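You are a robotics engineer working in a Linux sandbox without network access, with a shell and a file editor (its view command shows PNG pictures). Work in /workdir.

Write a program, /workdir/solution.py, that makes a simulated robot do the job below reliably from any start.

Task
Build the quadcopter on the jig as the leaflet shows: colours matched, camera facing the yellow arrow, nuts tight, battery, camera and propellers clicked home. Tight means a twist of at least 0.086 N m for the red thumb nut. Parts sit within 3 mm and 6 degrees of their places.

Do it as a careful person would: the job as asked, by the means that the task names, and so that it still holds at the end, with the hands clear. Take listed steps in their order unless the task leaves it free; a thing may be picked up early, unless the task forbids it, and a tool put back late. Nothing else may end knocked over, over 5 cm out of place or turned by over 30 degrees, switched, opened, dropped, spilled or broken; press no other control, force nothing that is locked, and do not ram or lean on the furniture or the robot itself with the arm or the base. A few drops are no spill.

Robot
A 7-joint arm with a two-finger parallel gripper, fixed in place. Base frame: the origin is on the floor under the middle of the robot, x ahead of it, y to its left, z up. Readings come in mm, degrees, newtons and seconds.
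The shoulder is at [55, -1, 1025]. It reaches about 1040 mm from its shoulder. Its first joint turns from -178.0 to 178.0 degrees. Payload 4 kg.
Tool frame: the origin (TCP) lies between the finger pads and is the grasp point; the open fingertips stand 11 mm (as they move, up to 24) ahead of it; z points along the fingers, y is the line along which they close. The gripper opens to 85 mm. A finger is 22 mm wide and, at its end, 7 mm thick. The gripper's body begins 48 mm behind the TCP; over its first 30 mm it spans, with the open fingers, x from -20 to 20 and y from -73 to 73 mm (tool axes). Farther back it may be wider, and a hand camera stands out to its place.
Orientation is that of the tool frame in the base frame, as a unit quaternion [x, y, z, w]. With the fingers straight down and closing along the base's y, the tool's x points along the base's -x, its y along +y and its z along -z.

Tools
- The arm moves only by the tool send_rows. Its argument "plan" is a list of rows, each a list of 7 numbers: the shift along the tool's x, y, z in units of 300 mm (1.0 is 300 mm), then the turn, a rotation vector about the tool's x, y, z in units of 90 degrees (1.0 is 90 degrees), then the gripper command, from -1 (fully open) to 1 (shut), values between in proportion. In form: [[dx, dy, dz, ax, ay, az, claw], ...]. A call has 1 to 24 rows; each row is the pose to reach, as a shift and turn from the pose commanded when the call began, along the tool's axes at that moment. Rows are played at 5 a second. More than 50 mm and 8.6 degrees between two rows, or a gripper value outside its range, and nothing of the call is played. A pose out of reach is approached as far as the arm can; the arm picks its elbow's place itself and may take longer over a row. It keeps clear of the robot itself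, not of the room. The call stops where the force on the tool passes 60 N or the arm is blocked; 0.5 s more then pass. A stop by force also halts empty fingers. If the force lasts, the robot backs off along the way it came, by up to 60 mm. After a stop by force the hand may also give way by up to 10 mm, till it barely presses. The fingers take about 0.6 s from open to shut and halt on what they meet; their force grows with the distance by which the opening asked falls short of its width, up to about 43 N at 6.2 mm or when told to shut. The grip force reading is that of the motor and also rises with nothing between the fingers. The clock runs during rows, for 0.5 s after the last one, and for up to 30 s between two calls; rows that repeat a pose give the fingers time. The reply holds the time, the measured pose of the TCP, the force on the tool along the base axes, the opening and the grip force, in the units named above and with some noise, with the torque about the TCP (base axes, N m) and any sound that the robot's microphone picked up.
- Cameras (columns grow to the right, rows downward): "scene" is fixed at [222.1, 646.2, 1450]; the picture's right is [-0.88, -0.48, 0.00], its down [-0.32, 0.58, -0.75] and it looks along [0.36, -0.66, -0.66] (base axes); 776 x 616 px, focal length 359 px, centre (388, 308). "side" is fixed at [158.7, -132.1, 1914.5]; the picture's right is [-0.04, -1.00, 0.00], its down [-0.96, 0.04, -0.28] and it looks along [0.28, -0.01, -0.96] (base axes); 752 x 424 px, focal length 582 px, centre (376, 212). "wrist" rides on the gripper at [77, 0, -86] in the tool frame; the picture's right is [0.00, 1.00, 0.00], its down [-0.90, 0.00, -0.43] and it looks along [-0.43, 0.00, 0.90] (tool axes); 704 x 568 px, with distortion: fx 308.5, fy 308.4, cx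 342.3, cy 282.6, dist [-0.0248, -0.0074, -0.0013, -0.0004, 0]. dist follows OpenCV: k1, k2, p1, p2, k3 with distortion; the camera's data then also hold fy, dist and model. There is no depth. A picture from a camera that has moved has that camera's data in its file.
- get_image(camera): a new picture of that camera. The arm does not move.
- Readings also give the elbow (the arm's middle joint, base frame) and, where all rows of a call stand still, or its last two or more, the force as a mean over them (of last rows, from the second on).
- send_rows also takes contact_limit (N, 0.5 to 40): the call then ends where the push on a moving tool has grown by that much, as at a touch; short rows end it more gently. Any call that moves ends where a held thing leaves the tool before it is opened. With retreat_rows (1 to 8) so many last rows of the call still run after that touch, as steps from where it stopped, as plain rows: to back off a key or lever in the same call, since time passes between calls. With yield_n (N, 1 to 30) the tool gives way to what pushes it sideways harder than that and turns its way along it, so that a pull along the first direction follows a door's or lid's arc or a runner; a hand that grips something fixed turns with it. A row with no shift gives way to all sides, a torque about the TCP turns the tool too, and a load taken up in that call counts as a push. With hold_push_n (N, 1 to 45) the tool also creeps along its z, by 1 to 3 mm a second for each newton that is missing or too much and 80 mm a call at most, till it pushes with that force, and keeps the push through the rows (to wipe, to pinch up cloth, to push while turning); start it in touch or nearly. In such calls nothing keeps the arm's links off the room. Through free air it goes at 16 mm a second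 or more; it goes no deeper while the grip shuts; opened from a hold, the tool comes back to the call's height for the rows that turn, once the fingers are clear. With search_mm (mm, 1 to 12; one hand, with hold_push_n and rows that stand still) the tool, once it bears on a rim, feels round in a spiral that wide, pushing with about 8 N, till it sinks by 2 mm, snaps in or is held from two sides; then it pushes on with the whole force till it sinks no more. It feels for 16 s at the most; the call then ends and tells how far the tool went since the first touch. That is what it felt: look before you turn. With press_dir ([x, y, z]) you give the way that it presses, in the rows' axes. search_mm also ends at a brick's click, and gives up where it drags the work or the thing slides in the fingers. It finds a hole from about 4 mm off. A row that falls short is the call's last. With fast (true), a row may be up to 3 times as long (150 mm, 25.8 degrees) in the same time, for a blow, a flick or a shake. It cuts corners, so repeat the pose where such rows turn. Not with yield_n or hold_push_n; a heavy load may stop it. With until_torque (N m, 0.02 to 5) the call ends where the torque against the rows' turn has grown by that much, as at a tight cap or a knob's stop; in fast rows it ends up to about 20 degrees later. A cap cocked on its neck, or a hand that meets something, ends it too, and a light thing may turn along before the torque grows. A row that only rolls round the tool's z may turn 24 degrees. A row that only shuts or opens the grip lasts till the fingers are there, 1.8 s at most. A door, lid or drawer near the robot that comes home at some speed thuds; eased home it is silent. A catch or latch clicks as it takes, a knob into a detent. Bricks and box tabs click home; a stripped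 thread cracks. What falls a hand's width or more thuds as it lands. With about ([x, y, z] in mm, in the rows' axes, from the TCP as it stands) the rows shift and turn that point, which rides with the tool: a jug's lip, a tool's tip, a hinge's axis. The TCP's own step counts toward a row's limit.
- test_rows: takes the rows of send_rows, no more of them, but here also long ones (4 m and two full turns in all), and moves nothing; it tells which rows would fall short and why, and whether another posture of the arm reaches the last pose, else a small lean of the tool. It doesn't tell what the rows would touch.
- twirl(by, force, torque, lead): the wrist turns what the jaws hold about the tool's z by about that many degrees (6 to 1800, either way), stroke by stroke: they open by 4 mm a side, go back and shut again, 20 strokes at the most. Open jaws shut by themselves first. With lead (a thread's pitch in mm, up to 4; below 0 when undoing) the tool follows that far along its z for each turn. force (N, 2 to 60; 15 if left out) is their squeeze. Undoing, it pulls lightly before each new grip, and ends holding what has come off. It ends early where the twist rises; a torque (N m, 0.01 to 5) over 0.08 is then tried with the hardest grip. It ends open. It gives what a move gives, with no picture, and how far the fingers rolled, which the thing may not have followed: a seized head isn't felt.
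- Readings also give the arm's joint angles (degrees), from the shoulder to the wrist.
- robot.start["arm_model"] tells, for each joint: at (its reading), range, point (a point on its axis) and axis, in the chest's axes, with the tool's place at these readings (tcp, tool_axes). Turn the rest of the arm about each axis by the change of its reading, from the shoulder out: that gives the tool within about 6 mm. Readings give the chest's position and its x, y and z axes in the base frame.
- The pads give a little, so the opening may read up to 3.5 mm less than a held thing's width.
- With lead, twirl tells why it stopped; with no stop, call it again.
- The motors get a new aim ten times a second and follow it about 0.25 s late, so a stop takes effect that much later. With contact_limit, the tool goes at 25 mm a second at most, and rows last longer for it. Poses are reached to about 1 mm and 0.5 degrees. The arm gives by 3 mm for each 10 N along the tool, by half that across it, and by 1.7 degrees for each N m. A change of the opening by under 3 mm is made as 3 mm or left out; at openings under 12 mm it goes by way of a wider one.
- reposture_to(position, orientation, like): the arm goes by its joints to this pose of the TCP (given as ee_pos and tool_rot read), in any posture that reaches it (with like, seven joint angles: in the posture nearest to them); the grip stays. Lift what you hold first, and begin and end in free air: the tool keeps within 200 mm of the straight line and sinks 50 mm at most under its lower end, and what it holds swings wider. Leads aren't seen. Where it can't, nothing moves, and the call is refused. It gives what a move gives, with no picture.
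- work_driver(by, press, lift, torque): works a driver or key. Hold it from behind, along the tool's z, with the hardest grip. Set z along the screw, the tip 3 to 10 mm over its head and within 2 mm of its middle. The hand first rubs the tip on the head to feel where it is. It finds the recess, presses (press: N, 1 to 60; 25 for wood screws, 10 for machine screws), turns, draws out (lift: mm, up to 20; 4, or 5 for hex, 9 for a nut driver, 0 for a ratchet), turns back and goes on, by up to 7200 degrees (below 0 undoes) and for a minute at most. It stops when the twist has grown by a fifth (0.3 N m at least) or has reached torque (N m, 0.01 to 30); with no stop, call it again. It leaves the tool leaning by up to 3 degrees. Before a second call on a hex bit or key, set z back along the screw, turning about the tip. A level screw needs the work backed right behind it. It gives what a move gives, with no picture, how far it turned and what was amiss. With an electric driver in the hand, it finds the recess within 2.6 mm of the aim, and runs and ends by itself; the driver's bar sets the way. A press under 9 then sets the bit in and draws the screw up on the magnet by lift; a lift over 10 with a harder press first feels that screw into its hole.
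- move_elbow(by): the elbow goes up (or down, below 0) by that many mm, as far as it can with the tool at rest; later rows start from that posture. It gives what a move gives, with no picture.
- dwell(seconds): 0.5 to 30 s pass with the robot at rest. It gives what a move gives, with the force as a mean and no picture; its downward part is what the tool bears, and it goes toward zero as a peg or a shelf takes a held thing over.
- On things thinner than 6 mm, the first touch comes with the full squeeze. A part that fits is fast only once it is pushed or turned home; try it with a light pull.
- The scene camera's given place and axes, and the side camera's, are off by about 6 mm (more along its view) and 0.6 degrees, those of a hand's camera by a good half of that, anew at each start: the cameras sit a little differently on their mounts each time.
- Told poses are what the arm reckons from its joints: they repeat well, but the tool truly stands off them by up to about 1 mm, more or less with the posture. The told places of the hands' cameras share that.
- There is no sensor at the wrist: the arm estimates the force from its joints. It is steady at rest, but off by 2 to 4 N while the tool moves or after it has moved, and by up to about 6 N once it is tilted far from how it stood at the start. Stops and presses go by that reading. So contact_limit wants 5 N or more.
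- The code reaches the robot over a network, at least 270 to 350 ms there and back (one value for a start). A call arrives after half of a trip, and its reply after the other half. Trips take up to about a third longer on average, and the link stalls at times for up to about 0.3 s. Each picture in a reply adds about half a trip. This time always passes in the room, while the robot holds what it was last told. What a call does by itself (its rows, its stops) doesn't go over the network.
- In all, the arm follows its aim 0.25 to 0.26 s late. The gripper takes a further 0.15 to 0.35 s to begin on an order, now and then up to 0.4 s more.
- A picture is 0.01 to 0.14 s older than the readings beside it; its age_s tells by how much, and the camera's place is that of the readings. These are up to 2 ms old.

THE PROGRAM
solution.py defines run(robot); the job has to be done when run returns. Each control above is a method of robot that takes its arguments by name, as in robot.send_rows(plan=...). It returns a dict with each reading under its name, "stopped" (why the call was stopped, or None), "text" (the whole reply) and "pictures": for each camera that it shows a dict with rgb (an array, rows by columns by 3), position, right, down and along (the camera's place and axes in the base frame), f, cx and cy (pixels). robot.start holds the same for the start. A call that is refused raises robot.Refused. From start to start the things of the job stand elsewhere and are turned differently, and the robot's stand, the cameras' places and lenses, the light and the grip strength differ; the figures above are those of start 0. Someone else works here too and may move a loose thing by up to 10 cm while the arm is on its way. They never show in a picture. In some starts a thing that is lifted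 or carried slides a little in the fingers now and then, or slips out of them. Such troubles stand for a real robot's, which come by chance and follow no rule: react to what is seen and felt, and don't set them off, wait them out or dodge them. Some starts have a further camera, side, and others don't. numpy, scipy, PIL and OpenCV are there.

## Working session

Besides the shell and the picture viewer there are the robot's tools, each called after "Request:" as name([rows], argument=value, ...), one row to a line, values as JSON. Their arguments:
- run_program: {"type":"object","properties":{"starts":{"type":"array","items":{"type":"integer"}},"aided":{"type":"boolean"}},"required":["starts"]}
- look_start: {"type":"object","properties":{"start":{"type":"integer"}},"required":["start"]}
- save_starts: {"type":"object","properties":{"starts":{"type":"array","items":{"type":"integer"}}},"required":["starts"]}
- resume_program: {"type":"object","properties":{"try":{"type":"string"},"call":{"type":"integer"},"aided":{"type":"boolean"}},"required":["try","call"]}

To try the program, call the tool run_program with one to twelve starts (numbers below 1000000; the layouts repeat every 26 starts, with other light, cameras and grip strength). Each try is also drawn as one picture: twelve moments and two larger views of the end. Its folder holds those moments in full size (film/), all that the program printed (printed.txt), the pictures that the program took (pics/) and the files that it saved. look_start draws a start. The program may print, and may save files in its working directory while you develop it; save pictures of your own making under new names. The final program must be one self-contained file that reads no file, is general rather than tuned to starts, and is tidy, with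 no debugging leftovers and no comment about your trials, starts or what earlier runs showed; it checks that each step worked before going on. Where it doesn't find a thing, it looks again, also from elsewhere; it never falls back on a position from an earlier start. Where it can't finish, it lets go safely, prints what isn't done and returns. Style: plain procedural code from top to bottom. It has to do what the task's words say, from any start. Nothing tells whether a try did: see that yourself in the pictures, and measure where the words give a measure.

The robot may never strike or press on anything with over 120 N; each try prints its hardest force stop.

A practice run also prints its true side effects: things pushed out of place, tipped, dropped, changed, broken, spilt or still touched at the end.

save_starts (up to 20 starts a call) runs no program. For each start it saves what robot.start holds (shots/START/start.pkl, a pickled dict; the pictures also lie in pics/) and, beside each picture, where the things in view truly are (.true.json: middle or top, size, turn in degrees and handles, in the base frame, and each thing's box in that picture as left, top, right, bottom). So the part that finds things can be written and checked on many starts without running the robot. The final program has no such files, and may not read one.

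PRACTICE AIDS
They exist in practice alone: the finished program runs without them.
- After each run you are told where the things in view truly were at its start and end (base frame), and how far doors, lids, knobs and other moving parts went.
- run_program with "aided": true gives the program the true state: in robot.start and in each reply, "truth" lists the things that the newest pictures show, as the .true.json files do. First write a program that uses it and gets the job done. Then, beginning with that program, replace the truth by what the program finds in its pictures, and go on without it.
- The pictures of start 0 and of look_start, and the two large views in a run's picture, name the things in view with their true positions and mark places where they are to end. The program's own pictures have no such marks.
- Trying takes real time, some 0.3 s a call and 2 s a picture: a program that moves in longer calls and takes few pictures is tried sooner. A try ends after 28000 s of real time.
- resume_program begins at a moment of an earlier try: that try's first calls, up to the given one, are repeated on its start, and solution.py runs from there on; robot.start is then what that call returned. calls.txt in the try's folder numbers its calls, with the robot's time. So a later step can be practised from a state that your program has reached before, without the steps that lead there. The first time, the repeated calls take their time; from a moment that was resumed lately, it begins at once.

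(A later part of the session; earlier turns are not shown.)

```bash
cd /workdir && wc -l src/* && cat src/f_motion.py
```

```text
  158 src/a_geometry.py
  120 src/b_shapes.py
  189 src/c_fitting.py
   85 src/d_kit.py
  160 src/e_finding.py
  241 src/f_motion.py
  124 src/g_looking.py
  129 src/h_planning.py
  212 src/i_handling.py
  240 src/j_job.py
 1658 total
# ---------------------------------------------------------------- reach and room

UPPER_ARM, FOREARM, WRIST_TO_TCP = 420.8, 314.4, 309.5
OPEN = 85.0
HOVER = 40.0


def wrapped(angle):
    return (angle + 180) % 360 - 180


def lean_of(T):
    return float(np.degrees(np.arccos(np.clip(-T[2, 2], -1, 1))))


def joints_for(job, T):
    """Joint angles with the elbow straight up, for the nearest reach there is; and the wrist's distance."""
    wrist = T[:3, 3] - WRIST_TO_TCP * T[:3, 2] - job.shoulder
    span = np.linalg.norm(wrist)
    inner = np.degrees(np.arccos(np.clip([(UPPER_ARM ** 2 + FOREARM ** 2 - span ** 2) / (2 * UPPER_ARM * FOREARM),
                                          (UPPER_ARM ** 2 + span ** 2 - FOREARM ** 2) / (2 * UPPER_ARM * span)], -1, 1)))
    swing, lift, elbow = heading(wrist), np.degrees(np.arccos(wrist[2] / span)) - inner[1], 180 - inner[0]
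    hand = (turn(z=swing) @ turn(y=lift + elbow))[:3, :3].T @ T[:3, :3]
    twist = wrapped(2 * heading(hand[:2, 2])) / 2
    hand = turn(z=-twist)[:3, :3] @ hand
    bend, roll = heading(hand[[2, 0], 2]), heading(hand[1, [1, 0]])
    return np.array([swing, lift, 0, elbow, -twist, bend, wrapped(180 - roll)]), span


def tool_for(job, joints):
    swing, lift, _, elbow, twist, bend, roll = joints
    return (pose(job.shoulder) @ turn(z=swing) @ turn(y=lift) @ shift(z=UPPER_ARM) @ turn(y=elbow) @ shift(z=FOREARM)
            @ turn(z=-twist) @ turn(y=bend) @ shift(z=WRIST_TO_TCP) @ turn(z=180 - roll))


def reachable(job, T, spare=1.0):
    joints, span = joints_for(job, T)
    return 244 + 4 * spare < span < 731 - 7 * spare and abs(joints[5]) < 115 - 5 * spare and abs(joints[6]) < 172 - 17 * spare


def distance(shape, T, other, U, limit):
    """The least distance between two shapes, counted up to limit."""
    least = limit
    if np.linalg.norm((T - U)[:3, 3]) < shape["radius"] + other["radius"] + limit:
        for a, b, relative in ((shape, other, inverse(U) @ T), (other, shape, inverse(T) @ U)):
            low, high = b["box"] + [[-limit], [limit]]
            middle, half = apply(relative, a["box"].mean(axis=0)), np.abs(relative[:3, :3]) @ (a["box"][1] - a["box"][0]) / 2
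            if (middle - half > high).any() or (middle + half < low).any():
                return limit
            points = apply(relative, a["rim"])
            points = points[((points > low) & (points < high)).all(axis=1)]
            if len(points):
                least = min(least, clearance(b, points).min())
    return least


def lowest(shape, T):
    return float((shape["corners"] @ T[2, :3]).min() + T[2, 3])


def in_the_way(shape, T, things, room):
    """The first of the things that comes nearer than room to the shape, or None."""
    for thing in things:
        need = room + thing["kind"].get("berth", 0)
        if distance(shape, T, thing["kind"]["shape"], thing["pose"], max(need, 0.1)) < need:
            return thing
    return None


def moving_shapes(job, T):
    shapes = [(hand_shape(round(job.gap)), T)]
    return shapes + [(job.held["kind"]["shape"], T @ job.in_hand)] if job.held else shapes


def others(job, *but):
    return [t for t in job.things if t["pose"] is not None and not any(t is b for b in but)]


# ---------------------------------------------------------------- moving

def take_in(job, reply):
    job.reply, job.gap = reply, float(np.clip(reply["finger_gap"], 0, OPEN))
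    job.tool = pose(reply["ee_pos"], Rotation.from_quat(reply["tool_rot"]).as_matrix())
    heard = reply.get("heard", "")
    job.clicked = (job.clicked or "snap" in heard or "click" in heard) and "pop" not in heard
    log_reply(job, reply)  #D
    return reply


def line(A, B, step=40.0, turn_step=7.0):
    length, angle = apart(A, B)
    count = int(np.ceil(max(length / step, angle / turn_step, 1)))
    return [between(A, B, (i + 1) / count) for i in range(count)]


def rows_for(job, path):
    steps = [inverse(job.aim) @ T for T in path]
    return [np.r_[S[:3, 3] / 300, rotvec(S) / 90, job.claw].tolist() for S in steps]


def check_hold(job):
    """Raises where the fingers have lost their load, which then counts as dropped right below."""
    if job.held and (job.gap < job.grip["gap"] - 4 or job.reply["gripper_force"] < 10):
        if take_in(job, job.robot.dwell(seconds=1.0))["finger_gap"] < 2.5:
            thing, T = job.held, job.tool @ job.in_hand
            thing["pose"], thing["dropped"] = shift(z=TABLE - lowest(thing["kind"]["shape"], T)) @ T, True
            job.held = None
            raise RuntimeError(f"the {thing['name']} slipped out of the fingers")


def play(job, path, **options):
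    """Runs through the poses. Returns False where the arm stopped on the way."""
    for first in range(0, len(path), 18):
        part = path[first:first + 18]
        reply = take_in(job, job.robot.send_rows(plan=rows_for(job, part), **options))
        arrived = not reply["stopped"] and apart(job.tool, part[-1])[0] < 8 and apart(job.tool, part[-1])[1] < 4
        job.aim = between(part[-1], job.tool, 0.3) if arrived else job.tool
        check_hold(job)
        if not arrived:
            return False
    return True


def move(job, goal):
    for _ in range(2):
        if play(job, line(job.aim, goal)):
            return
        if job.reply["stopped"]:
            break
    raise RuntimeError(f"the arm stopped on its way: {job.reply['stopped']}")


def feel_to(job, goal, force=6.0):
    """Goes slowly, and stops at a touch. Returns how far short of the goal the tool is."""
    start = job.aim
    play(job, line(start, goal, 4.0), contact_limit=force)
    return float((goal - job.tool)[:3, 3] @ unit((goal - start)[:3, 3]))


def press(job, force, **options):
    """Pushes straight down with this force."""
    rows = [[0, 0, 0, 0, 0, 0, job.claw]] * 10
    take_in(job, job.robot.send_rows(plan=rows, hold_push_n=force, press_dir=(-job.aim[2, :3]).tolist(), **options))
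    job.aim = job.tool


def ease_off(job, left=4.0):
    """Lowers the arm's push on whatever it bears on to what may be left, in steps too small to turn it into a pull."""
    for _ in range(8):
        job.aim, push = job.tool, job.reply["contact_force"][2]
        if push > left:
            take_in(job, job.robot.send_rows(plan=rows_for(job, [lifted(job.aim, 0.3 * (push - left) + 1)] * 3)))
    job.aim = job.tool


def draw_back(job):
    """Takes the fingers out along the tool. Some of a push may still be in the commanded pose, so the aim is taken anew."""
    ease_off(job)
    play(job, line(job.aim, job.aim @ shift(z=-HOVER)))
    job.aim = job.tool


def set_gap(job, gap):
    job.claw = float(np.clip(1 - 2 * gap / OPEN, -1, 1))
    take_in(job, job.robot.send_rows(plan=[[0, 0, 0, 0, 0, 0, job.claw]]))


def sweep(job, A, B):
    """Poses along the straight line, with the hand turning the way that the last joint allows."""
    ends = []
    for T in (A, B):
        tilt = unit(np.cross(-UP, T[:3, 2])) * lean_of(T)
        joints = job.reply["joint angles"] if apart(T, job.tool)[1] < 1 and T is A else joints_for(job, T)[0]
        near = joints[0] + joints[6] - joints[4] * np.cos(np.radians(joints[5]))
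        ends.append(np.r_[T[:3, 3], tilt, near + wrapped(heading((turn(*-tilt) @ T)[:3, 0]) - near)])
    change = ends[1] - ends[0]
    count = int(np.ceil(max(np.linalg.norm(change[:3]) / 40, (np.linalg.norm(change[3:6]) + abs(change[6])) / 7.5, 1)))
    return [pose(x[:3]) @ turn(*x[3:6]) @ turn(z=x[6]) @ turn(x=180) for x in np.linspace(*ends, count + 1)[1:]]


def swing(job, A, B):
    """Poses along the way on which all joints turn evenly."""
    first, last = joints_for(job, A)[0], joints_for(job, B)[0]
    count = int(np.ceil(np.abs(last - first).max() / 5))
    stops = [A] + [tool_for(job, joints) for joints in np.linspace(first, last, count + 1)[1:-1]] + [B]
    return [T for U, V in zip(stops, stops[1:]) for T in line(U, V, 45.0, 8.0)]


def raised(job, T, floor):
    """T drawn back along the tool until the hand and its load are above floor."""
    rise = floor - min(lowest(shape, U) for shape, U in moving_shapes(job, T))
    return T @ shift(z=max(rise, 0) / T[2, 2])


def midway(job, bearing, height):
    """The upright tool over the near part of the table."""
    return pose(job.shoulder * (1, 1, 0)) @ turn(z=bearing) @ shift(440, 0, TABLE + height) @ turn(x=180)


def route(job, goal):
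    """A low way to the goal that is clear of all known things and doesn't flip the wrist, if need be by the middle of the table."""
    obstacles = others(job, job.held)
    for room in (12, 3, -1):
        for floor in TABLE + np.array([45, 60, 80, 120, 180, 280]):
            start, end = raised(job, job.aim, floor), raised(job, goal, floor)
            middle = raised(job, midway(job, heading(unit(start[:3, 3] - job.shoulder) + unit(end[:3, 3] - job.shoulder)), 0), floor)
            for way, stops in itertools.product((sweep, swing), ([start, end], [start, middle, end])):
                across = [T for A, B in zip(stops, stops[1:]) for T in way(job, A, B)]
                path = line(job.aim, start) + across + line(end, goal)
                joints = np.array([joints_for(job, T)[0] for T in [start] + across])
                flips = (np.abs(np.diff(joints[:, 5])) > 25).any()
                fine = (T for A, B in zip([start] + across, across) for T in line(A, B, 15.0, 8.0))
                if not flips and all(reachable(job, T, 0) for T in path[2:]) and not any(
                        lowest(shape, U) < floor - 15 or in_the_way(shape, U, obstacles, room)
                        for T in fine for shape, U in moving_shapes(job, T)):
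                    return path
    return None


def unwind(job):
    """Takes the hand high over the table, and the arm back to its usual posture."""
    start, home = raised(job, job.aim, TABLE + 60), midway(job, heading(job.aim[:3, 3] - job.shoulder), 300)
    play(job, line(job.aim, start) + line(start, pose(home[:3, 3], start[:3, :3])))
    take_in(job, job.robot.reposture_to(position=home[:3, 3].tolist(), orientation=Rotation.from_matrix(home[:3, :3]).as_quat().tolist(),
                                        like=joints_for(job, home)[0].tolist()))
    job.aim = job.tool
    check_hold(job)


def travel(job, goal):
    path = route(job, goal) if abs(job.reply["joint angles"][4]) < 110 else None
    if path is None:
        unwind(job)
        path = route(job, goal)
    if path is None:
        raise RuntimeError("no free way")
    for first in range(0, len(path), 18):
        if not play(job, path[first:first + 18]):
            raise RuntimeError(f"the arm stopped on its way: {job.reply['stopped']}")
        if abs(job.reply["joint angles"][2]) > 25:
            take_in(job, job.robot.move_elbow(by=150))
```

```bash
cd /workdir && cat src/j_job.py
```

```text
# ---------------------------------------------------------------- fitting the parts

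TWIST = 0.18  # N m, twice what counts as tight
PITCH = 0.8  # mm, the studs' thread
THREAD = 2160  # degrees that a nut turns on its way down
SINK = 0.8  # mm that the fingers may have to go lower than reckoned


def line_up(job, base, seat):
    """Holds the thing over its seat, sees how both really stand, and returns the tool's pose for the seat."""
    travel(job, lifted(base["pose"] @ seat @ inverse(job.in_hand), job.held["kind"]["entry"] + 12))
    view = look(job)
    if not see_in_hand(job, view):
        raise RuntimeError(f"the {job.held['name']} has slid in the fingers")
    error, held = UPRIGHT, dict(job.held, pose=view["tool"] @ job.in_hand)
    for thing in [job.jig] + [base] * (base["name"] in ("plate", "deck")):
        T, support = fit_pose(thing["kind"], [view], error @ thing["pose"], (0.4, 0.4, 0.02, 0.005, 0.005, 0.02), (5, 3, 2),
                              others(job, thing, job.held) + [held])
        log("base", thing["name"], support, offset(T, error @ thing["pose"]))  #D
        if support > SEEN + 0.1:
            error = T @ inverse(thing["pose"])
    return error @ base["pose"] @ seat @ inverse(job.in_hand)


def lower_onto(job, base, seat):
    """Lowers the held thing until it rests where it should, feeling round for the way in where it doesn't."""
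    kind = job.held["kind"]
    job.clicked = False
    for _ in range(2):
        at = line_up(job, base, seat)
        move(job, lifted(at, kind["entry"] + 5))
        feel_to(job, lifted(at, -3))
        log("lowered", job.held["name"], offset(job.tool, at))  #D
        if job.tool[2, 3] - at[2, 3] > kind["proud"] + 2 and not job.clicked:
            press(job, 10, search_mm=3)
            log("searched", job.held["name"], offset(job.tool, at))  #D
        if job.clicked or job.tool[2, 3] - at[2, 3] < min((kind["proud"] + kind["entry"]) / 2, kind["proud"] + 4):
            return
        ease_off(job)
        move(job, lifted(job.aim, at[2, 3] - job.aim[2, 3] + kind["entry"] + 12))
    raise RuntimeError(f"the {job.held['name']} doesn't go in")


def click_home(job):
    """Presses the held thing ever harder until it clicks, and lets go. Returns whether it is home."""
    for force in (12, 22, 33, 45):
        if not job.clicked:
            press(job, force)
    let_go(job, job.grip["open"])
    return job.clicked


def over_nut(job, point, gap, roll):
    """The upright tool with its fingertips at this point, and the last joint near this angle."""
    poses = [pose(point) @ turn(z=yaw) @ turn(x=180) @ shift(z=-tip_reach(gap)) for yaw in range(0, 360, 10)]
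    return min(poses, key=lambda T: abs(joints_for(job, T)[0][6] - roll))


def twirl(job, point, by):
    """One spell of twirling. Returns how far the fingers rolled, and whether the twist stopped them."""
    play(job, sweep(job, job.aim, over_nut(job, point, 17, 75 * np.sign(by))))
    reply = take_in(job, job.robot.twirl(by=by, force=15, torque=TWIST if by > 0 else 3 * TWIST, lead=np.sign(by) * PITCH / 2))
    job.aim, job.claw = job.tool, 1 - 2 * job.gap / OPEN
    return abs(reply["fingers rolled"]), "twist" in (reply["stopped"] or "")


def screw_home(job, goal):
    """Twirls the held nut down its stud, with the fingertips just above the deck's walls. Returns whether it is tight.

    A nut that binds early or never is undone again, so that it can be lifted off."""
    point = np.r_[(job.tool @ job.in_hand)[:2, 3], goal[2, 3] + 3.8]
    ease_off(job)
    job.held["pose"], job.held = goal, None
    set_gap(job, 28)
    turned, twist = 0.0, False
    while not twist and turned < 2 * THREAD:
        rolled, twist = twirl(job, point, 720)
        turned += max(rolled, 360 * (not twist))
    log("twirled", turned, twist)  #D
    tight = twist and turned > 0.65 * THREAD
    for _ in range(0 if tight else int(min(turned, THREAD) / 720 + 1.5)):
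        twirl(job, point, -720)
        set_gap(job, 28)
    draw_back(job)
    return tight


def in_views(job, views):
    """The step from where things are held to stand to where these pictures show them, as told by the jig."""
    T, support = fit_pose(job.jig["kind"], views, job.jig["pose"], (1, 1, 0.02, 0.005, 0.005, 0.05), (6, 4, 2, 2), others(job, job.jig))
    log("jig", support, offset(T, job.jig["pose"])[[0, 1, 5]])  #D
    return T @ inverse(job.jig["pose"]) if support > SEEN + 0.1 else UPRIGHT


def follow(job, thing, views, error):
    """Notes how a fitted part stands within its play."""
    T, support = fit_pose(thing["kind"], views, error @ thing["pose"], (1, 1, 0.02, 0.005, 0.005, 0.5), (6, 4, 2, 2), others(job, thing))
    log("follow", thing["name"], support, offset(inverse(error) @ T, thing["pose"])[[0, 1, 5]])  #D
    if support > SEEN + 0.1:
        thing["pose"] = inverse(error) @ T
    return support


def is_off(thing, T, place):
    off = offset(T, place)
    return np.linalg.norm(off[:3]) > 2.8 or np.linalg.norm(off[3:5]) > 4 or (abs(off[5]) > 5 and thing["name"] != "nut")


def sits(job, thing, base, seat):
    """Looks whether a part is in its place, and notes how it and its bearer stand."""
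    views = look_at(job, thing["pose"][:3, 3])
    error = in_views(job, views)
    if base is not job.jig:
        follow(job, base, views, error)
    thing["pose"] = base["pose"] @ seat
    follow(job, thing, views, error)
    T, support = refine(thing["kind"], views, error @ thing["pose"], others(job, thing))
    log("seated", thing["name"], support, offset(T, error @ base["pose"] @ seat))  #D
    return support > SEEN and not is_off(thing, T, error @ base["pose"] @ seat)


def check_work(job):
    """After a mishap over the unscrewed frame: takes a part that is clearly elsewhere, and all later ones, for loose again."""
    views = look_at(job, job.jig["pose"][:3, 3], 230)
    error = in_views(job, views)
    for index, part in enumerate(job.fitted[1:], 1):
        support = follow(job, dict(part), views, error)
        if support < SURE:
            T, elsewhere = locate(dict(part["kind"], heights=ANY_HEIGHT), views, others(job, part), around(part["pose"][:3, 3], 60),
                                  part["kind"]["lies"][:1], [part["pose"]])
            log("check", part["name"], support, elsewhere, T is not None and offset(T, part["pose"]))  #D
            if elsewhere > max(support + 0.2, SURE) and is_off(part, T, error @ part["pose"]):
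                part["pose"] = T
                for thing in job.fitted[index:]:
                    thing["placed"], thing["dropped"] = False, True
                del job.fitted[index:]
                return


def recover(job, height):
    """Leaves the hand empty and clear of the work."""
    for _ in range(2):
        try:
            ease_off(job)
            if job.held:
                park(job)
            play(job, line(job.aim, raised(job, job.aim, TABLE + height)))
            return
        except (RuntimeError, job.robot.Refused) as trouble:
            print("While letting go:", trouble)


def fit_part(job, name, base, seat):
    """Brings a part of this kind to its seat, given in the frame of the part that bears it, and makes it fast."""
    if "propeller" in name:
        views = look_at(job, (base["pose"] @ seat)[:3, 3])
        follow(job, base, views, in_views(job, views))
    thing = next_part(job, name)
    kind = thing["kind"]
    inspect(job, thing)
    goals = [lifted(base["pose"] @ seat @ turn(z=angle), -SINK) for angle in range(0, 360, max(kind["period"], 30))]
    goal = take(job, thing, kind["grips"], goals, 0, 21.0 if name == "nut" else 56.0)
    if goal is None:
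        return set_aside(job, thing)
    goal = lifted(goal, SINK)
    lower_onto(job, base, inverse(base["pose"]) @ goal)
    if kind["proud"]:
        home = screw_home(job, goal) if name == "nut" else click_home(job)
    else:
        let_go(job, job.grip["open"])
        home = sits(job, thing, base, seat)
    thing["placed"], thing["dropped"] = home, not home
    if not home:
        raise RuntimeError(f"the {name} isn't home")
    job.fitted.append(thing)
    if kind["proud"] and not sits(job, thing, base, seat):
        print(f"The {name} is fast, but the pictures don't bear out its place.")


# ---------------------------------------------------------------- the job

PARTS = (("green propeller", 2), ("orange propeller", 2), ("green arm", 2), ("orange arm", 2), ("battery", 1),
         ("nut", 4), ("deck", 1), ("plate", 1), ("camera", 1))
COLOURS = ("green", "orange") * 2
# The leaflet's steps: the part, the step whose part bears it (0 is the jig), and its seat there.
STEPS = ([("plate", 0, shift(z=10.35))]
         + [(colour + " arm", 1, turn(z=angle) @ shift(76, 0, 3)) for angle, colour in zip(CORNERS, COLOURS)]
         + [("deck", 1, shift(z=8))]
         + [("nut", 6, turn(z=angle) @ shift(STUD_RADIUS, 0, 10)) for angle in CORNERS]
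         + [("battery", 6, shift(0, -12, 16.1)), ("camera", 6, shift(0, 55, 17.4))]
         + [(colour + " propeller", 2 + i, shift(MOTOR_X, 0, 27.4)) for i, colour in enumerate(COLOURS)])


def set_up(job):
    for offset_angle in (0, 12, -6):
        try:
            find_bench(job, survey(job, offset_angle))
            break
        except (RuntimeError, job.robot.Refused) as trouble:
            print("Looking again:", trouble)
            job.jig = None
    else:
        raise LookupError("the jig and its leaflet aren't to be seen")
    job.things += [{"name": name, "kind": job.kit[name], "pose": None, "placed": False, "dropped": False, "tried": [], "views": []}
                   for name, count in PARTS for _ in range(count)]
    take_stock(job)


def build(job):
    job.fitted, tries, mishap = [job.jig], [0] * len(STEPS), False
    while len(job.fitted) <= len(STEPS):
        step = len(job.fitted) - 1
        name, bearer, seat = STEPS[step]
        tries[step] += 1
        if tries[step] > 14:
            raise LookupError(f"the {name} can't be fitted")
        try:
            if mishap:
                mishap = False
                check_work(job)
            else:
                fit_part(job, name, job.fitted[bearer], seat)
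                log("STEP", len(job.fitted) - 1, name, truth_of(job, name))  #D
        except (RuntimeError, job.robot.Refused) as trouble:
            print("Trying again:", trouble)
            log("TROUBLE", trouble)  #D
            unscrewed = all(thing["name"] != "nut" for thing in job.fitted)
            mishap = step > 0 and unscrewed and apart(job.tool, job.jig["pose"])[0] < 190
            recover(job, 60)


def run(robot):
    job = start_job(robot)
    try:
        set_up(job)
        build(job)
        print("The quadcopter is built.")
    except (RuntimeError, LookupError, robot.Refused) as trouble:
        print(f"Not done: {trouble}. Not fitted:", ", ".join(thing["name"] for thing in job.things if not thing["placed"]))
    recover(job, 180)
```

```bash
cd /workdir && cat src/i_handling.py src/h_planning.py
```

```text
# ---------------------------------------------------------------- keeping track of the loose things

SURE, SEEN = 0.5, 0.3  # shares of a thing's outline that lie on edges in the pictures
ANY_HEIGHT = (0, 9, 18, 27, 36)


def around(point, half, pitch=3.0):
    return patch(pose(point), -half, half, -half, half, pitch)


def find(job, thing, views, area, expected=(), any_way=False):
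    """Things lie upright, except for those that are at ease on their sides; once dropped, they lie any way on anything."""
    kind = dict(thing["kind"], heights=ANY_HEIGHT) if thing["dropped"] else thing["kind"]
    lies = kind["lies"][:None if any_way or thing["dropped"] or thing["name"] in ("camera", "nut") else 1]
    return locate(kind, views, others(job, thing), area, lies, expected)


def take_stock(job):
    """Finds all loose parts in the pictures of the whole table."""
    area = patch(job.bench, -590, 590, -360, 215, 3.5)
    loose = [thing for thing in job.things if not thing["placed"]]
    for thing in loose:
        thing["pose"] = None
    for thing in loose:
        T, support = find(job, thing, job.survey, area)
        log("stock", thing["name"], support, T is not None and T[:3, 3])  #D
        if support > SEEN:
            thing["pose"] = T


def next_part(job, name):
    """The loose part of this kind that lies nearest to the jig. Looks over the table again if none is known."""
    for offset_angle in (12, -6, None):
        known = [thing for thing in others(job) if thing["name"] == name and not thing["placed"]]
        if known:
            return min(known, key=lambda thing: apart(thing["pose"], job.jig["pose"])[0] * (not thing["dropped"]))
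        if offset_angle is not None:
            set_gap(job, OPEN)
            job.survey = survey(job, offset_angle)
            take_stock(job)
    raise LookupError(f"no {name} is to be seen")


def check_neighbours(job, thing, views):
    for other in others(job, thing):
        seeing = best_views(views, other["pose"][:3, 3], 3)
        if not other["placed"] and apart(other["pose"], thing["pose"])[0] < 150 and len(seeing) > 1:
            T, support = refine(other["kind"], seeing, other["pose"], others(job, other))
            if support < SEEN:
                T, support = find(job, other, views, around(other["pose"][:3, 3], 130))
            if support > SURE + 0.1:
                other["pose"] = T


def inspect(job, thing):
    """Measures where a loose thing lies from close by, and looks farther round if it isn't there."""
    for far, yaw, half in ((175, 0, 130), (175, 70, 130), (290, -60, 230), (175, 0, 130)):
        point = thing["pose"][:3, 3]
        views = look_at(job, point, far + thing["kind"]["shape"]["radius"] / 3, yaw)
        if not views:
            continue
        T, support = find(job, thing, views, around(point, 15, 2.0), [thing["pose"]])
        if support < SURE + 0.1:
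            T, support = find(job, thing, views, around(point, half), [T] if support else [], True)
        log("inspect", thing["name"], support, T is not None and (offset(T, thing["pose"])[:3], T[:3, 3], T[:3, 2]))  #D
        if support > SURE:
            shifted = apart(T, thing["pose"])[0]
            thing["pose"], thing["views"] = T, views
            if shifted < 45 and far < 200:
                check_neighbours(job, thing, views)
                return
    thing["pose"] = None
    raise RuntimeError(f"the {thing['name']} isn't where it was")


# ---------------------------------------------------------------- taking and putting down

def pick_up(job, thing, grip):
    kind, taking = thing["kind"], askew(grip)["tool"]
    travel(job, thing["pose"] @ taking @ shift(z=-HOVER))
    view, rest = look(job), others(job, thing)
    T, _ = refine(kind, thing["views"] + [view], thing["pose"], rest, (3, 2, 2))
    T = settle(kind, thing["views"] + [view], T, rest, kind["heights"][:1 if thing["dropped"] else None])
    here, support = fit_pose(kind, [view], T, (1, 1, 0.005, 0.01, 0.01, 1), (5, 3, 2), rest)
    log("hover", thing["name"], support, offset(T, thing["pose"]), offset(here, T))  #D
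    thing["tried"].append(here @ taking)
    if support < SEEN or np.linalg.norm((here - thing["pose"])[:2, 3]) > 3:
        raise RuntimeError(f"the {thing['name']} has moved")
    thing["pose"] = here
    at = lifted(here @ taking, max(TABLE + 0.6 - lowest(hand_shape(round(grip["gap"])), here @ taking), 0))
    set_gap(job, grip["open"])
    move(job, at @ shift(z=-HOVER + 2))
    short = feel_to(job, at)
    if job.reply["stopped"]:
        move(job, job.aim @ shift(z=-0.6))
    deep = short < min(2.0, grip["bite"] - LEAST_BITE)
    if deep:
        set_gap(job, 0)
    log("grip", thing["name"], short, job.gap, grip["gap"], offset(job.tool, at))  #D
    if not deep or not -4 < job.gap - grip["gap"] < 3:
        let_go(job, max(job.gap + 5, grip["open"]))
        raise RuntimeError(f"no grip on the {thing['name']}")
    in_hand = inverse(job.tool) @ here @ grip["skew"]
    job.held, job.grip, job.in_hand = thing, grip, shift(y=-apply(in_hand, grip["centre"])[1]) @ in_hand
    note_hold(job)
    if feel_to(job, lifted(job.aim, 14), 15) > 4:
        let_go(job, grip["open"])
        raise RuntimeError(f"the {thing['name']} is caught")
    move(job, lifted(job.aim, 16))


def let_go(job, gap):
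    """Opens the fingers and draws them back."""
    ease_off(job, 11.0)
    if job.held:
        job.held["pose"] = job.tool @ job.in_hand
        job.held = None
    set_gap(job, gap)
    draw_back(job)


def slid(job, step):
    """The held thing's pose in the tool frame after this step about the grip's middle."""
    pivot = pose(apply(job.as_taken, job.grip["centre"]))
    return nudged(pivot, step) @ inverse(pivot) @ job.as_taken


def note_hold(job):
    """Measures how the thing sits in the fingers, and notes its edges, by which a slide will show."""
    view, shape, camera = look(job), job.held["kind"]["shape"], inverse(job.camera)
    job.as_taken = job.in_hand
    step, support = fit_edges(lambda T, k: outline(view, shape, T), [view], lambda x, k: camera @ slid(job, x),
                              (0.7, 0.1, 0.02, 0.03, 0.03, 0.5), (6, 4, 2, 2))
    log("hold", job.held["name"], support, step)  #D
    if support < SEEN:
        let_go(job, job.grip["open"])
        raise RuntimeError("the part doesn't sit in the fingers as it should")
    job.in_hand = job.as_taken = slid(job, step)
    job.marks = as_seen(view, outline(view, shape, camera @ job.in_hand), camera @ job.in_hand)


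def see_in_hand(job, view):
    """Measures how far the thing has slid since it was taken. Returns whether it is still fit to be put in."""
    def fit(spread, spans):
        found = fit_edges(lambda T, k: job.marks, [view], lambda x, k: inverse(job.camera) @ slid(job, x), spread, spans)
        log("in hand", job.held["name"], found[1], found[0])  #D
        return found

    step, support = fit([0.001] * 6, (2,))
    for spans in ((4, 3, 2), (18, 12, 7, 4, 2, 2)):
        free_step, free_support = fit((1.5, 0.1, 3, 0.3, 5, 1), spans)
        if free_support > support + 0.12:
            step, support = free_step, free_support
    job.in_hand = slid(job, step)
    return support > 0.15 and np.linalg.norm(step[3:]) < 3.5 and job.grip["bite"] - step[2] > LEAST_BITE


def put_down(job, goal):
    """Sets the held thing down on the table, or as near to it as the fingers get."""
    travel(job, lifted(goal @ inverse(job.in_hand), 25))
    see_in_hand(job, look(job))
    at = goal @ inverse(job.in_hand)
    move(job, lifted(at, 20))
    feel_to(job, lifted(at, TABLE - lowest(job.held["kind"]["shape"], goal) - 1.5))
    let_go(job, job.grip["open"])


def park(job):
    """Sets the held thing down on bare table, the way up that it is."""
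    thing, now = job.held, job.tool @ job.in_hand
    thing["pose"] = now
    for goal in sorted(parking_places(job, thing, levelled(thing["kind"], now)[1]), key=lambda T: apart(T, now)[1]):
        tool = goal @ inverse(job.in_hand)
        if reachable(job, tool) and reachable(job, lifted(tool, HOVER)):
            if not in_the_way(hand_shape(round(job.grip["open"])), tool, others(job, thing), 2):
                return put_down(job, goal)
    feel_to(job, lifted(job.aim, TABLE - lowest(thing["kind"]["shape"], now)))
    thing["dropped"] = True
    let_go(job, job.grip["open"])


def set_aside(job, thing, depth=0):
    """Puts a thing on bare table, as near to upright as one grip allows."""
    lies = [lie for lie in thing["kind"]["lies"] if lie["pose"][2, 2] >= thing["pose"][2, 2] - 0.4]
    places = [parking_places(job, thing, lie) for lie in sorted(lies, key=lambda lie: -lie["pose"][2, 2])]
    for grips, goals, fall in itertools.product((thing["kind"]["grips"], slanted(thing)), places, (0, 3, 6)):
        goal = take(job, thing, grips, [lifted(T, fall) for T in goals], depth) if grips and goals else None
        if goal is not None:
            return put_down(job, goal)
    raise RuntimeError(f"there is no way to move the {thing['name']}")


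def take(job, thing, grips, goals, depth=0, steepest=56.0):
    """Picks a thing up so that it can go to one of the goals, and returns that goal; None if no grip suits."""
    rest = others(job, thing)
    plan = plan_grip(job, thing, grips, goals, rest, steepest)
    blocker = over_it(thing, thing["pose"], rest, (4, 9, 15, 22, 30), -1.0)
    if plan:
        blocker = blocker or over_it(thing, plan[1], rest, (0, 10, 20), 3.0)
    else:
        alone = plan_grip(job, thing, grips, goals, [t for t in rest if t["placed"]], steepest)
        if not alone:
            return None
        blocker = blocker or clash(thing, askew(alone[0]), thing["pose"], rest) or clash(thing, *alone, rest)
    if blocker and depth < 2:
        inspect(job, blocker)
        set_aside(job, blocker, depth + 1)
        raise RuntimeError(f"the {blocker['name']} was in the way")
    if not plan:
        return None
    pick_up(job, thing, plan[0])
    return plan[1]
# ---------------------------------------------------------------- choosing a grip

LEAST_BITE = 3.2  # mm of a face that the pads must cover, or it springs out of them
FITS = ((9.0, 2.5, 0.0), (5.0, 0.5, 2.0))  # how much wider the fingers open, room beside them, cost


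def askew(grip):
    """The grip as it stands before the fingers shut."""
    return dict(grip, tool=grip["skew"] @ grip["tool"])


def slanted(thing):
    """Grips on flat faces with the hand turned about the vertical, so that the thing swings round as the fingers shut."""
    up, grips = thing["pose"][2, :3], []
    for grip, angle in itertools.product(thing["kind"]["grips"], (-30, -20, -10, 10, 20, 30)):
        if grip["flat"] and grip["tool"][:3, 2] @ up < -0.5:
            pivot, slant = pose(grip["centre"]), np.radians(abs(angle))
            grips.append(dict(grip, skew=pivot @ turn(*angle * up) @ inverse(pivot), cost=grip["cost"] + abs(angle) / 6,
                              slack=(grip["gap"] + 22 * np.sin(slant)) / np.cos(slant) - grip["gap"]))
    return grips


def clash(thing, grip, P, obstacles):
    """What is in the hand's way when it takes or leaves the thing at pose P: a thing, "table" or None."""
    tool = P @ grip["tool"]
    wide, shut = hand_shape(round(grip["open"]), grip["room"]), hand_shape(round(grip["gap"]), grip["room"])
    if lowest(shut, tool) < TABLE + 0.7:
        return "table"
    for shape, T, more in ((wide, tool, [dict(thing, pose=P)]), (shut, tool, []), (wide, tool @ shift(z=-15), []),
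                           (hand_shape(round(OPEN)), tool @ shift(z=-HOVER), []), (shut, lifted(tool, 25), [])):
        hit = in_the_way(shape, T, more + obstacles, 0.7)
        if hit:
            return hit
    return None


def over_it(thing, P, obstacles, heights, room):
    """A loose thing that is in the way when the thing goes straight up from P."""
    loose = [t for t in obstacles if not t["placed"]]
    return next(filter(None, (in_the_way(thing["kind"]["shape"], lifted(P, h), loose, room) for h in heights)), None)


def wood_risk(job, thing, grip, maps):
    """The cost of fingertips that go down over the wooden racks and rests."""
    half, reach = grip["open"] / 2, tip_reach(grip["gap"])
    tips = [(x, side * y, reach) for x in (-12, 0, 12) for y in (grip["gap"] / 2 + 1, half + 8) for side in (-1, 1)]
    points = apply(thing["pose"] @ grip["tool"], tips)
    risky = (points[:, 2] < TABLE + 18.5) & (np.abs(apply(inverse(job.jig["pose"]), points)[:, :2]).max(axis=1) > 126)
    for view, values in maps:
        risky &= ~(sample(values, project(view, apply(inverse(view["pose"]), points))) < 0.5)
    lie = levelled(thing["kind"], thing["pose"])[1]
    under = apply(lie["pose"] @ grip["tool"], tips)[:, 2] < 0.3
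    return 3.0 * risky.any() + 4.0 * (risky & under).any()


def plan_grip(job, thing, grips, goals, obstacles, steepest):
    """The best grip that suits both where the thing lies and one of the goals, with that goal; or None."""
    P, held = thing["pose"], np.array([grip["tool"] for grip in grips])
    tools = [P @ np.array([grip["skew"] for grip in grips]) @ held] + [goal @ held for goal in goals]
    leans = np.degrees(np.arccos(np.clip([-T[:, 2, 2] for T in tools], -1, 1)))
    again = sum((np.linalg.norm((tools[0] - T)[:, :3, 3], axis=1) < 20) & ((tools[0] * T)[:, :3, :3].sum(axis=(1, 2)) > 2.8)
                for T in thing["tried"])
    costs = np.array([grip["cost"] for grip in grips]) + 2.5 * again + leans[0] / 30 + leans[1:] / 12
    costs[(leans[0] > 56) | (leans[1:] > steepest)] = np.inf
    maps = [(view, paint_map(view, "wood")) for view in thing["views"]]

    @functools.lru_cache(maxsize=None)
    def strain(place, index):
        T = tools[place][index]
        if not all(reachable(job, U) for U in (T, T @ shift(z=-HOVER))) or not reachable(job, lifted(T, 30), 0.5):
            return np.inf
        joints = joints_for(job, T)[0]
        return (joints[6] / 150) ** 2 + max(24 - joints[5], 0) / 8

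    def variant(index, fit, back):
        grip = grips[index]
        return dict(grip, tool=grip["tool"] @ shift(z=-back), bite=grip["bite"] - back, room=fit[1],
                    open=min(grip["gap"] + grip["slack"] + fit[0], OPEN))

    @functools.lru_cache(maxsize=None)
    def taking(*choice):
        grip = askew(variant(*choice))
        return np.inf if clash(thing, grip, P, obstacles) else wood_risk(job, thing, grip, maps)

    best, least, budget = None, np.inf, 1500
    for g, index in zip(*np.unravel_index(np.argsort(costs, axis=None), costs.shape)):
        if costs[g, index] >= least or budget < 0:
            break
        bite = grips[index]["bite"]
        backs = np.linspace(0, bite - max(LEAST_BITE + 0.8, 0.45 * bite), 7)
        if strain(0, index) == np.inf or taking(index, FITS[1], backs[-1]) == np.inf or strain(g + 1, index) == np.inf:
            continue
        budget -= 1
        if clash(thing, variant(index, FITS[1], backs[-1]), goals[g], obstacles):
            continue
        for fit, back in itertools.product(FITS, backs):
            cost = costs[g, index] + strain(0, index) + strain(g + 1, index) + fit[2] + 3 * back / bite
            if cost < least and cost + taking(index, fit, back) < least and not clash(thing, variant(index, fit, back), goals[g], obstacles):
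                best, least = (variant(index, fit, back), goals[g]), cost + taking(index, fit, back)
    log("plan", thing["name"], least, budget, best and (best[0]["centre"], best[0]["room"], round(lean_of(P @ askew(best[0])["tool"])), round(lean_of(best[1] @ best[0]["tool"])), round(apart(best[0]["skew"], UPRIGHT)[1]), round(best[0]["bite"], 1), apply(inverse(best[0]["tool"]), best[0]["centre"])[0].round(), round(heading(best[0]["tool"][:3, 1]))))  #D
    return best


def handy(job, T):
    """Whether a thing at this pose stands upright, or lies so that the hand can lean over it from either end."""
    ends = [pose(T[:3, 3]) @ turn(z=heading(T[:3, 2]) + end) @ turn(y=-45) @ turn(x=180) for end in (0, 180)]
    return abs(T[2, 2]) > 0.5 or all(reachable(job, lifted(U, 15), 1.3) for U in ends)


def parking_places(job, thing, lie):
    """Poses on bare table, well within reach, for a thing that has to be put down."""
    points = patch(job.bench, -600, 600, -400, 300, 6)
    bare = shown(job.survey, [paint_map(view, "white") for view in job.survey], points) > 0.7
    taken = [apply(t["pose"], t["kind"]["shape"]["rim"]) for t in others(job, thing)]
    tree = cKDTree(np.vstack([points[~bare]] + taken)[:, :2])
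    shape = thing["kind"]["shape"]
    spots = points[bare]
    room = tree.query(spots[:, :2])[0]
    radius = np.linalg.norm((spots - job.shoulder)[:, :2], axis=1)
    slack = 110 if lie["pose"][2, 2] > 0.5 else 45
    costs = (np.linalg.norm(spots - thing["pose"][:3, 3], axis=1) / 6 + np.linalg.norm(spots - job.jig["pose"][:3, 3], axis=1) / 8
             + 3 * np.maximum(0.5 * shape["radius"] + 50 - room, 0) + 3 * np.maximum(np.abs(radius - 545) - slack, 0))
    places = []
    for _ in range(4):
        spot = spots[costs.argmin()]
        costs[np.linalg.norm(spots - spot, axis=1) < 70] = np.inf
        poses = [pose(spot) @ turn(z=yaw) @ lie["pose"] for yaw in range(0, 360, 15)]
        places += [T for T in poses if handy(job, T) and tree.query(apply(T, shape["corners"])[:, :2])[0].min() > 12]
    return places
```

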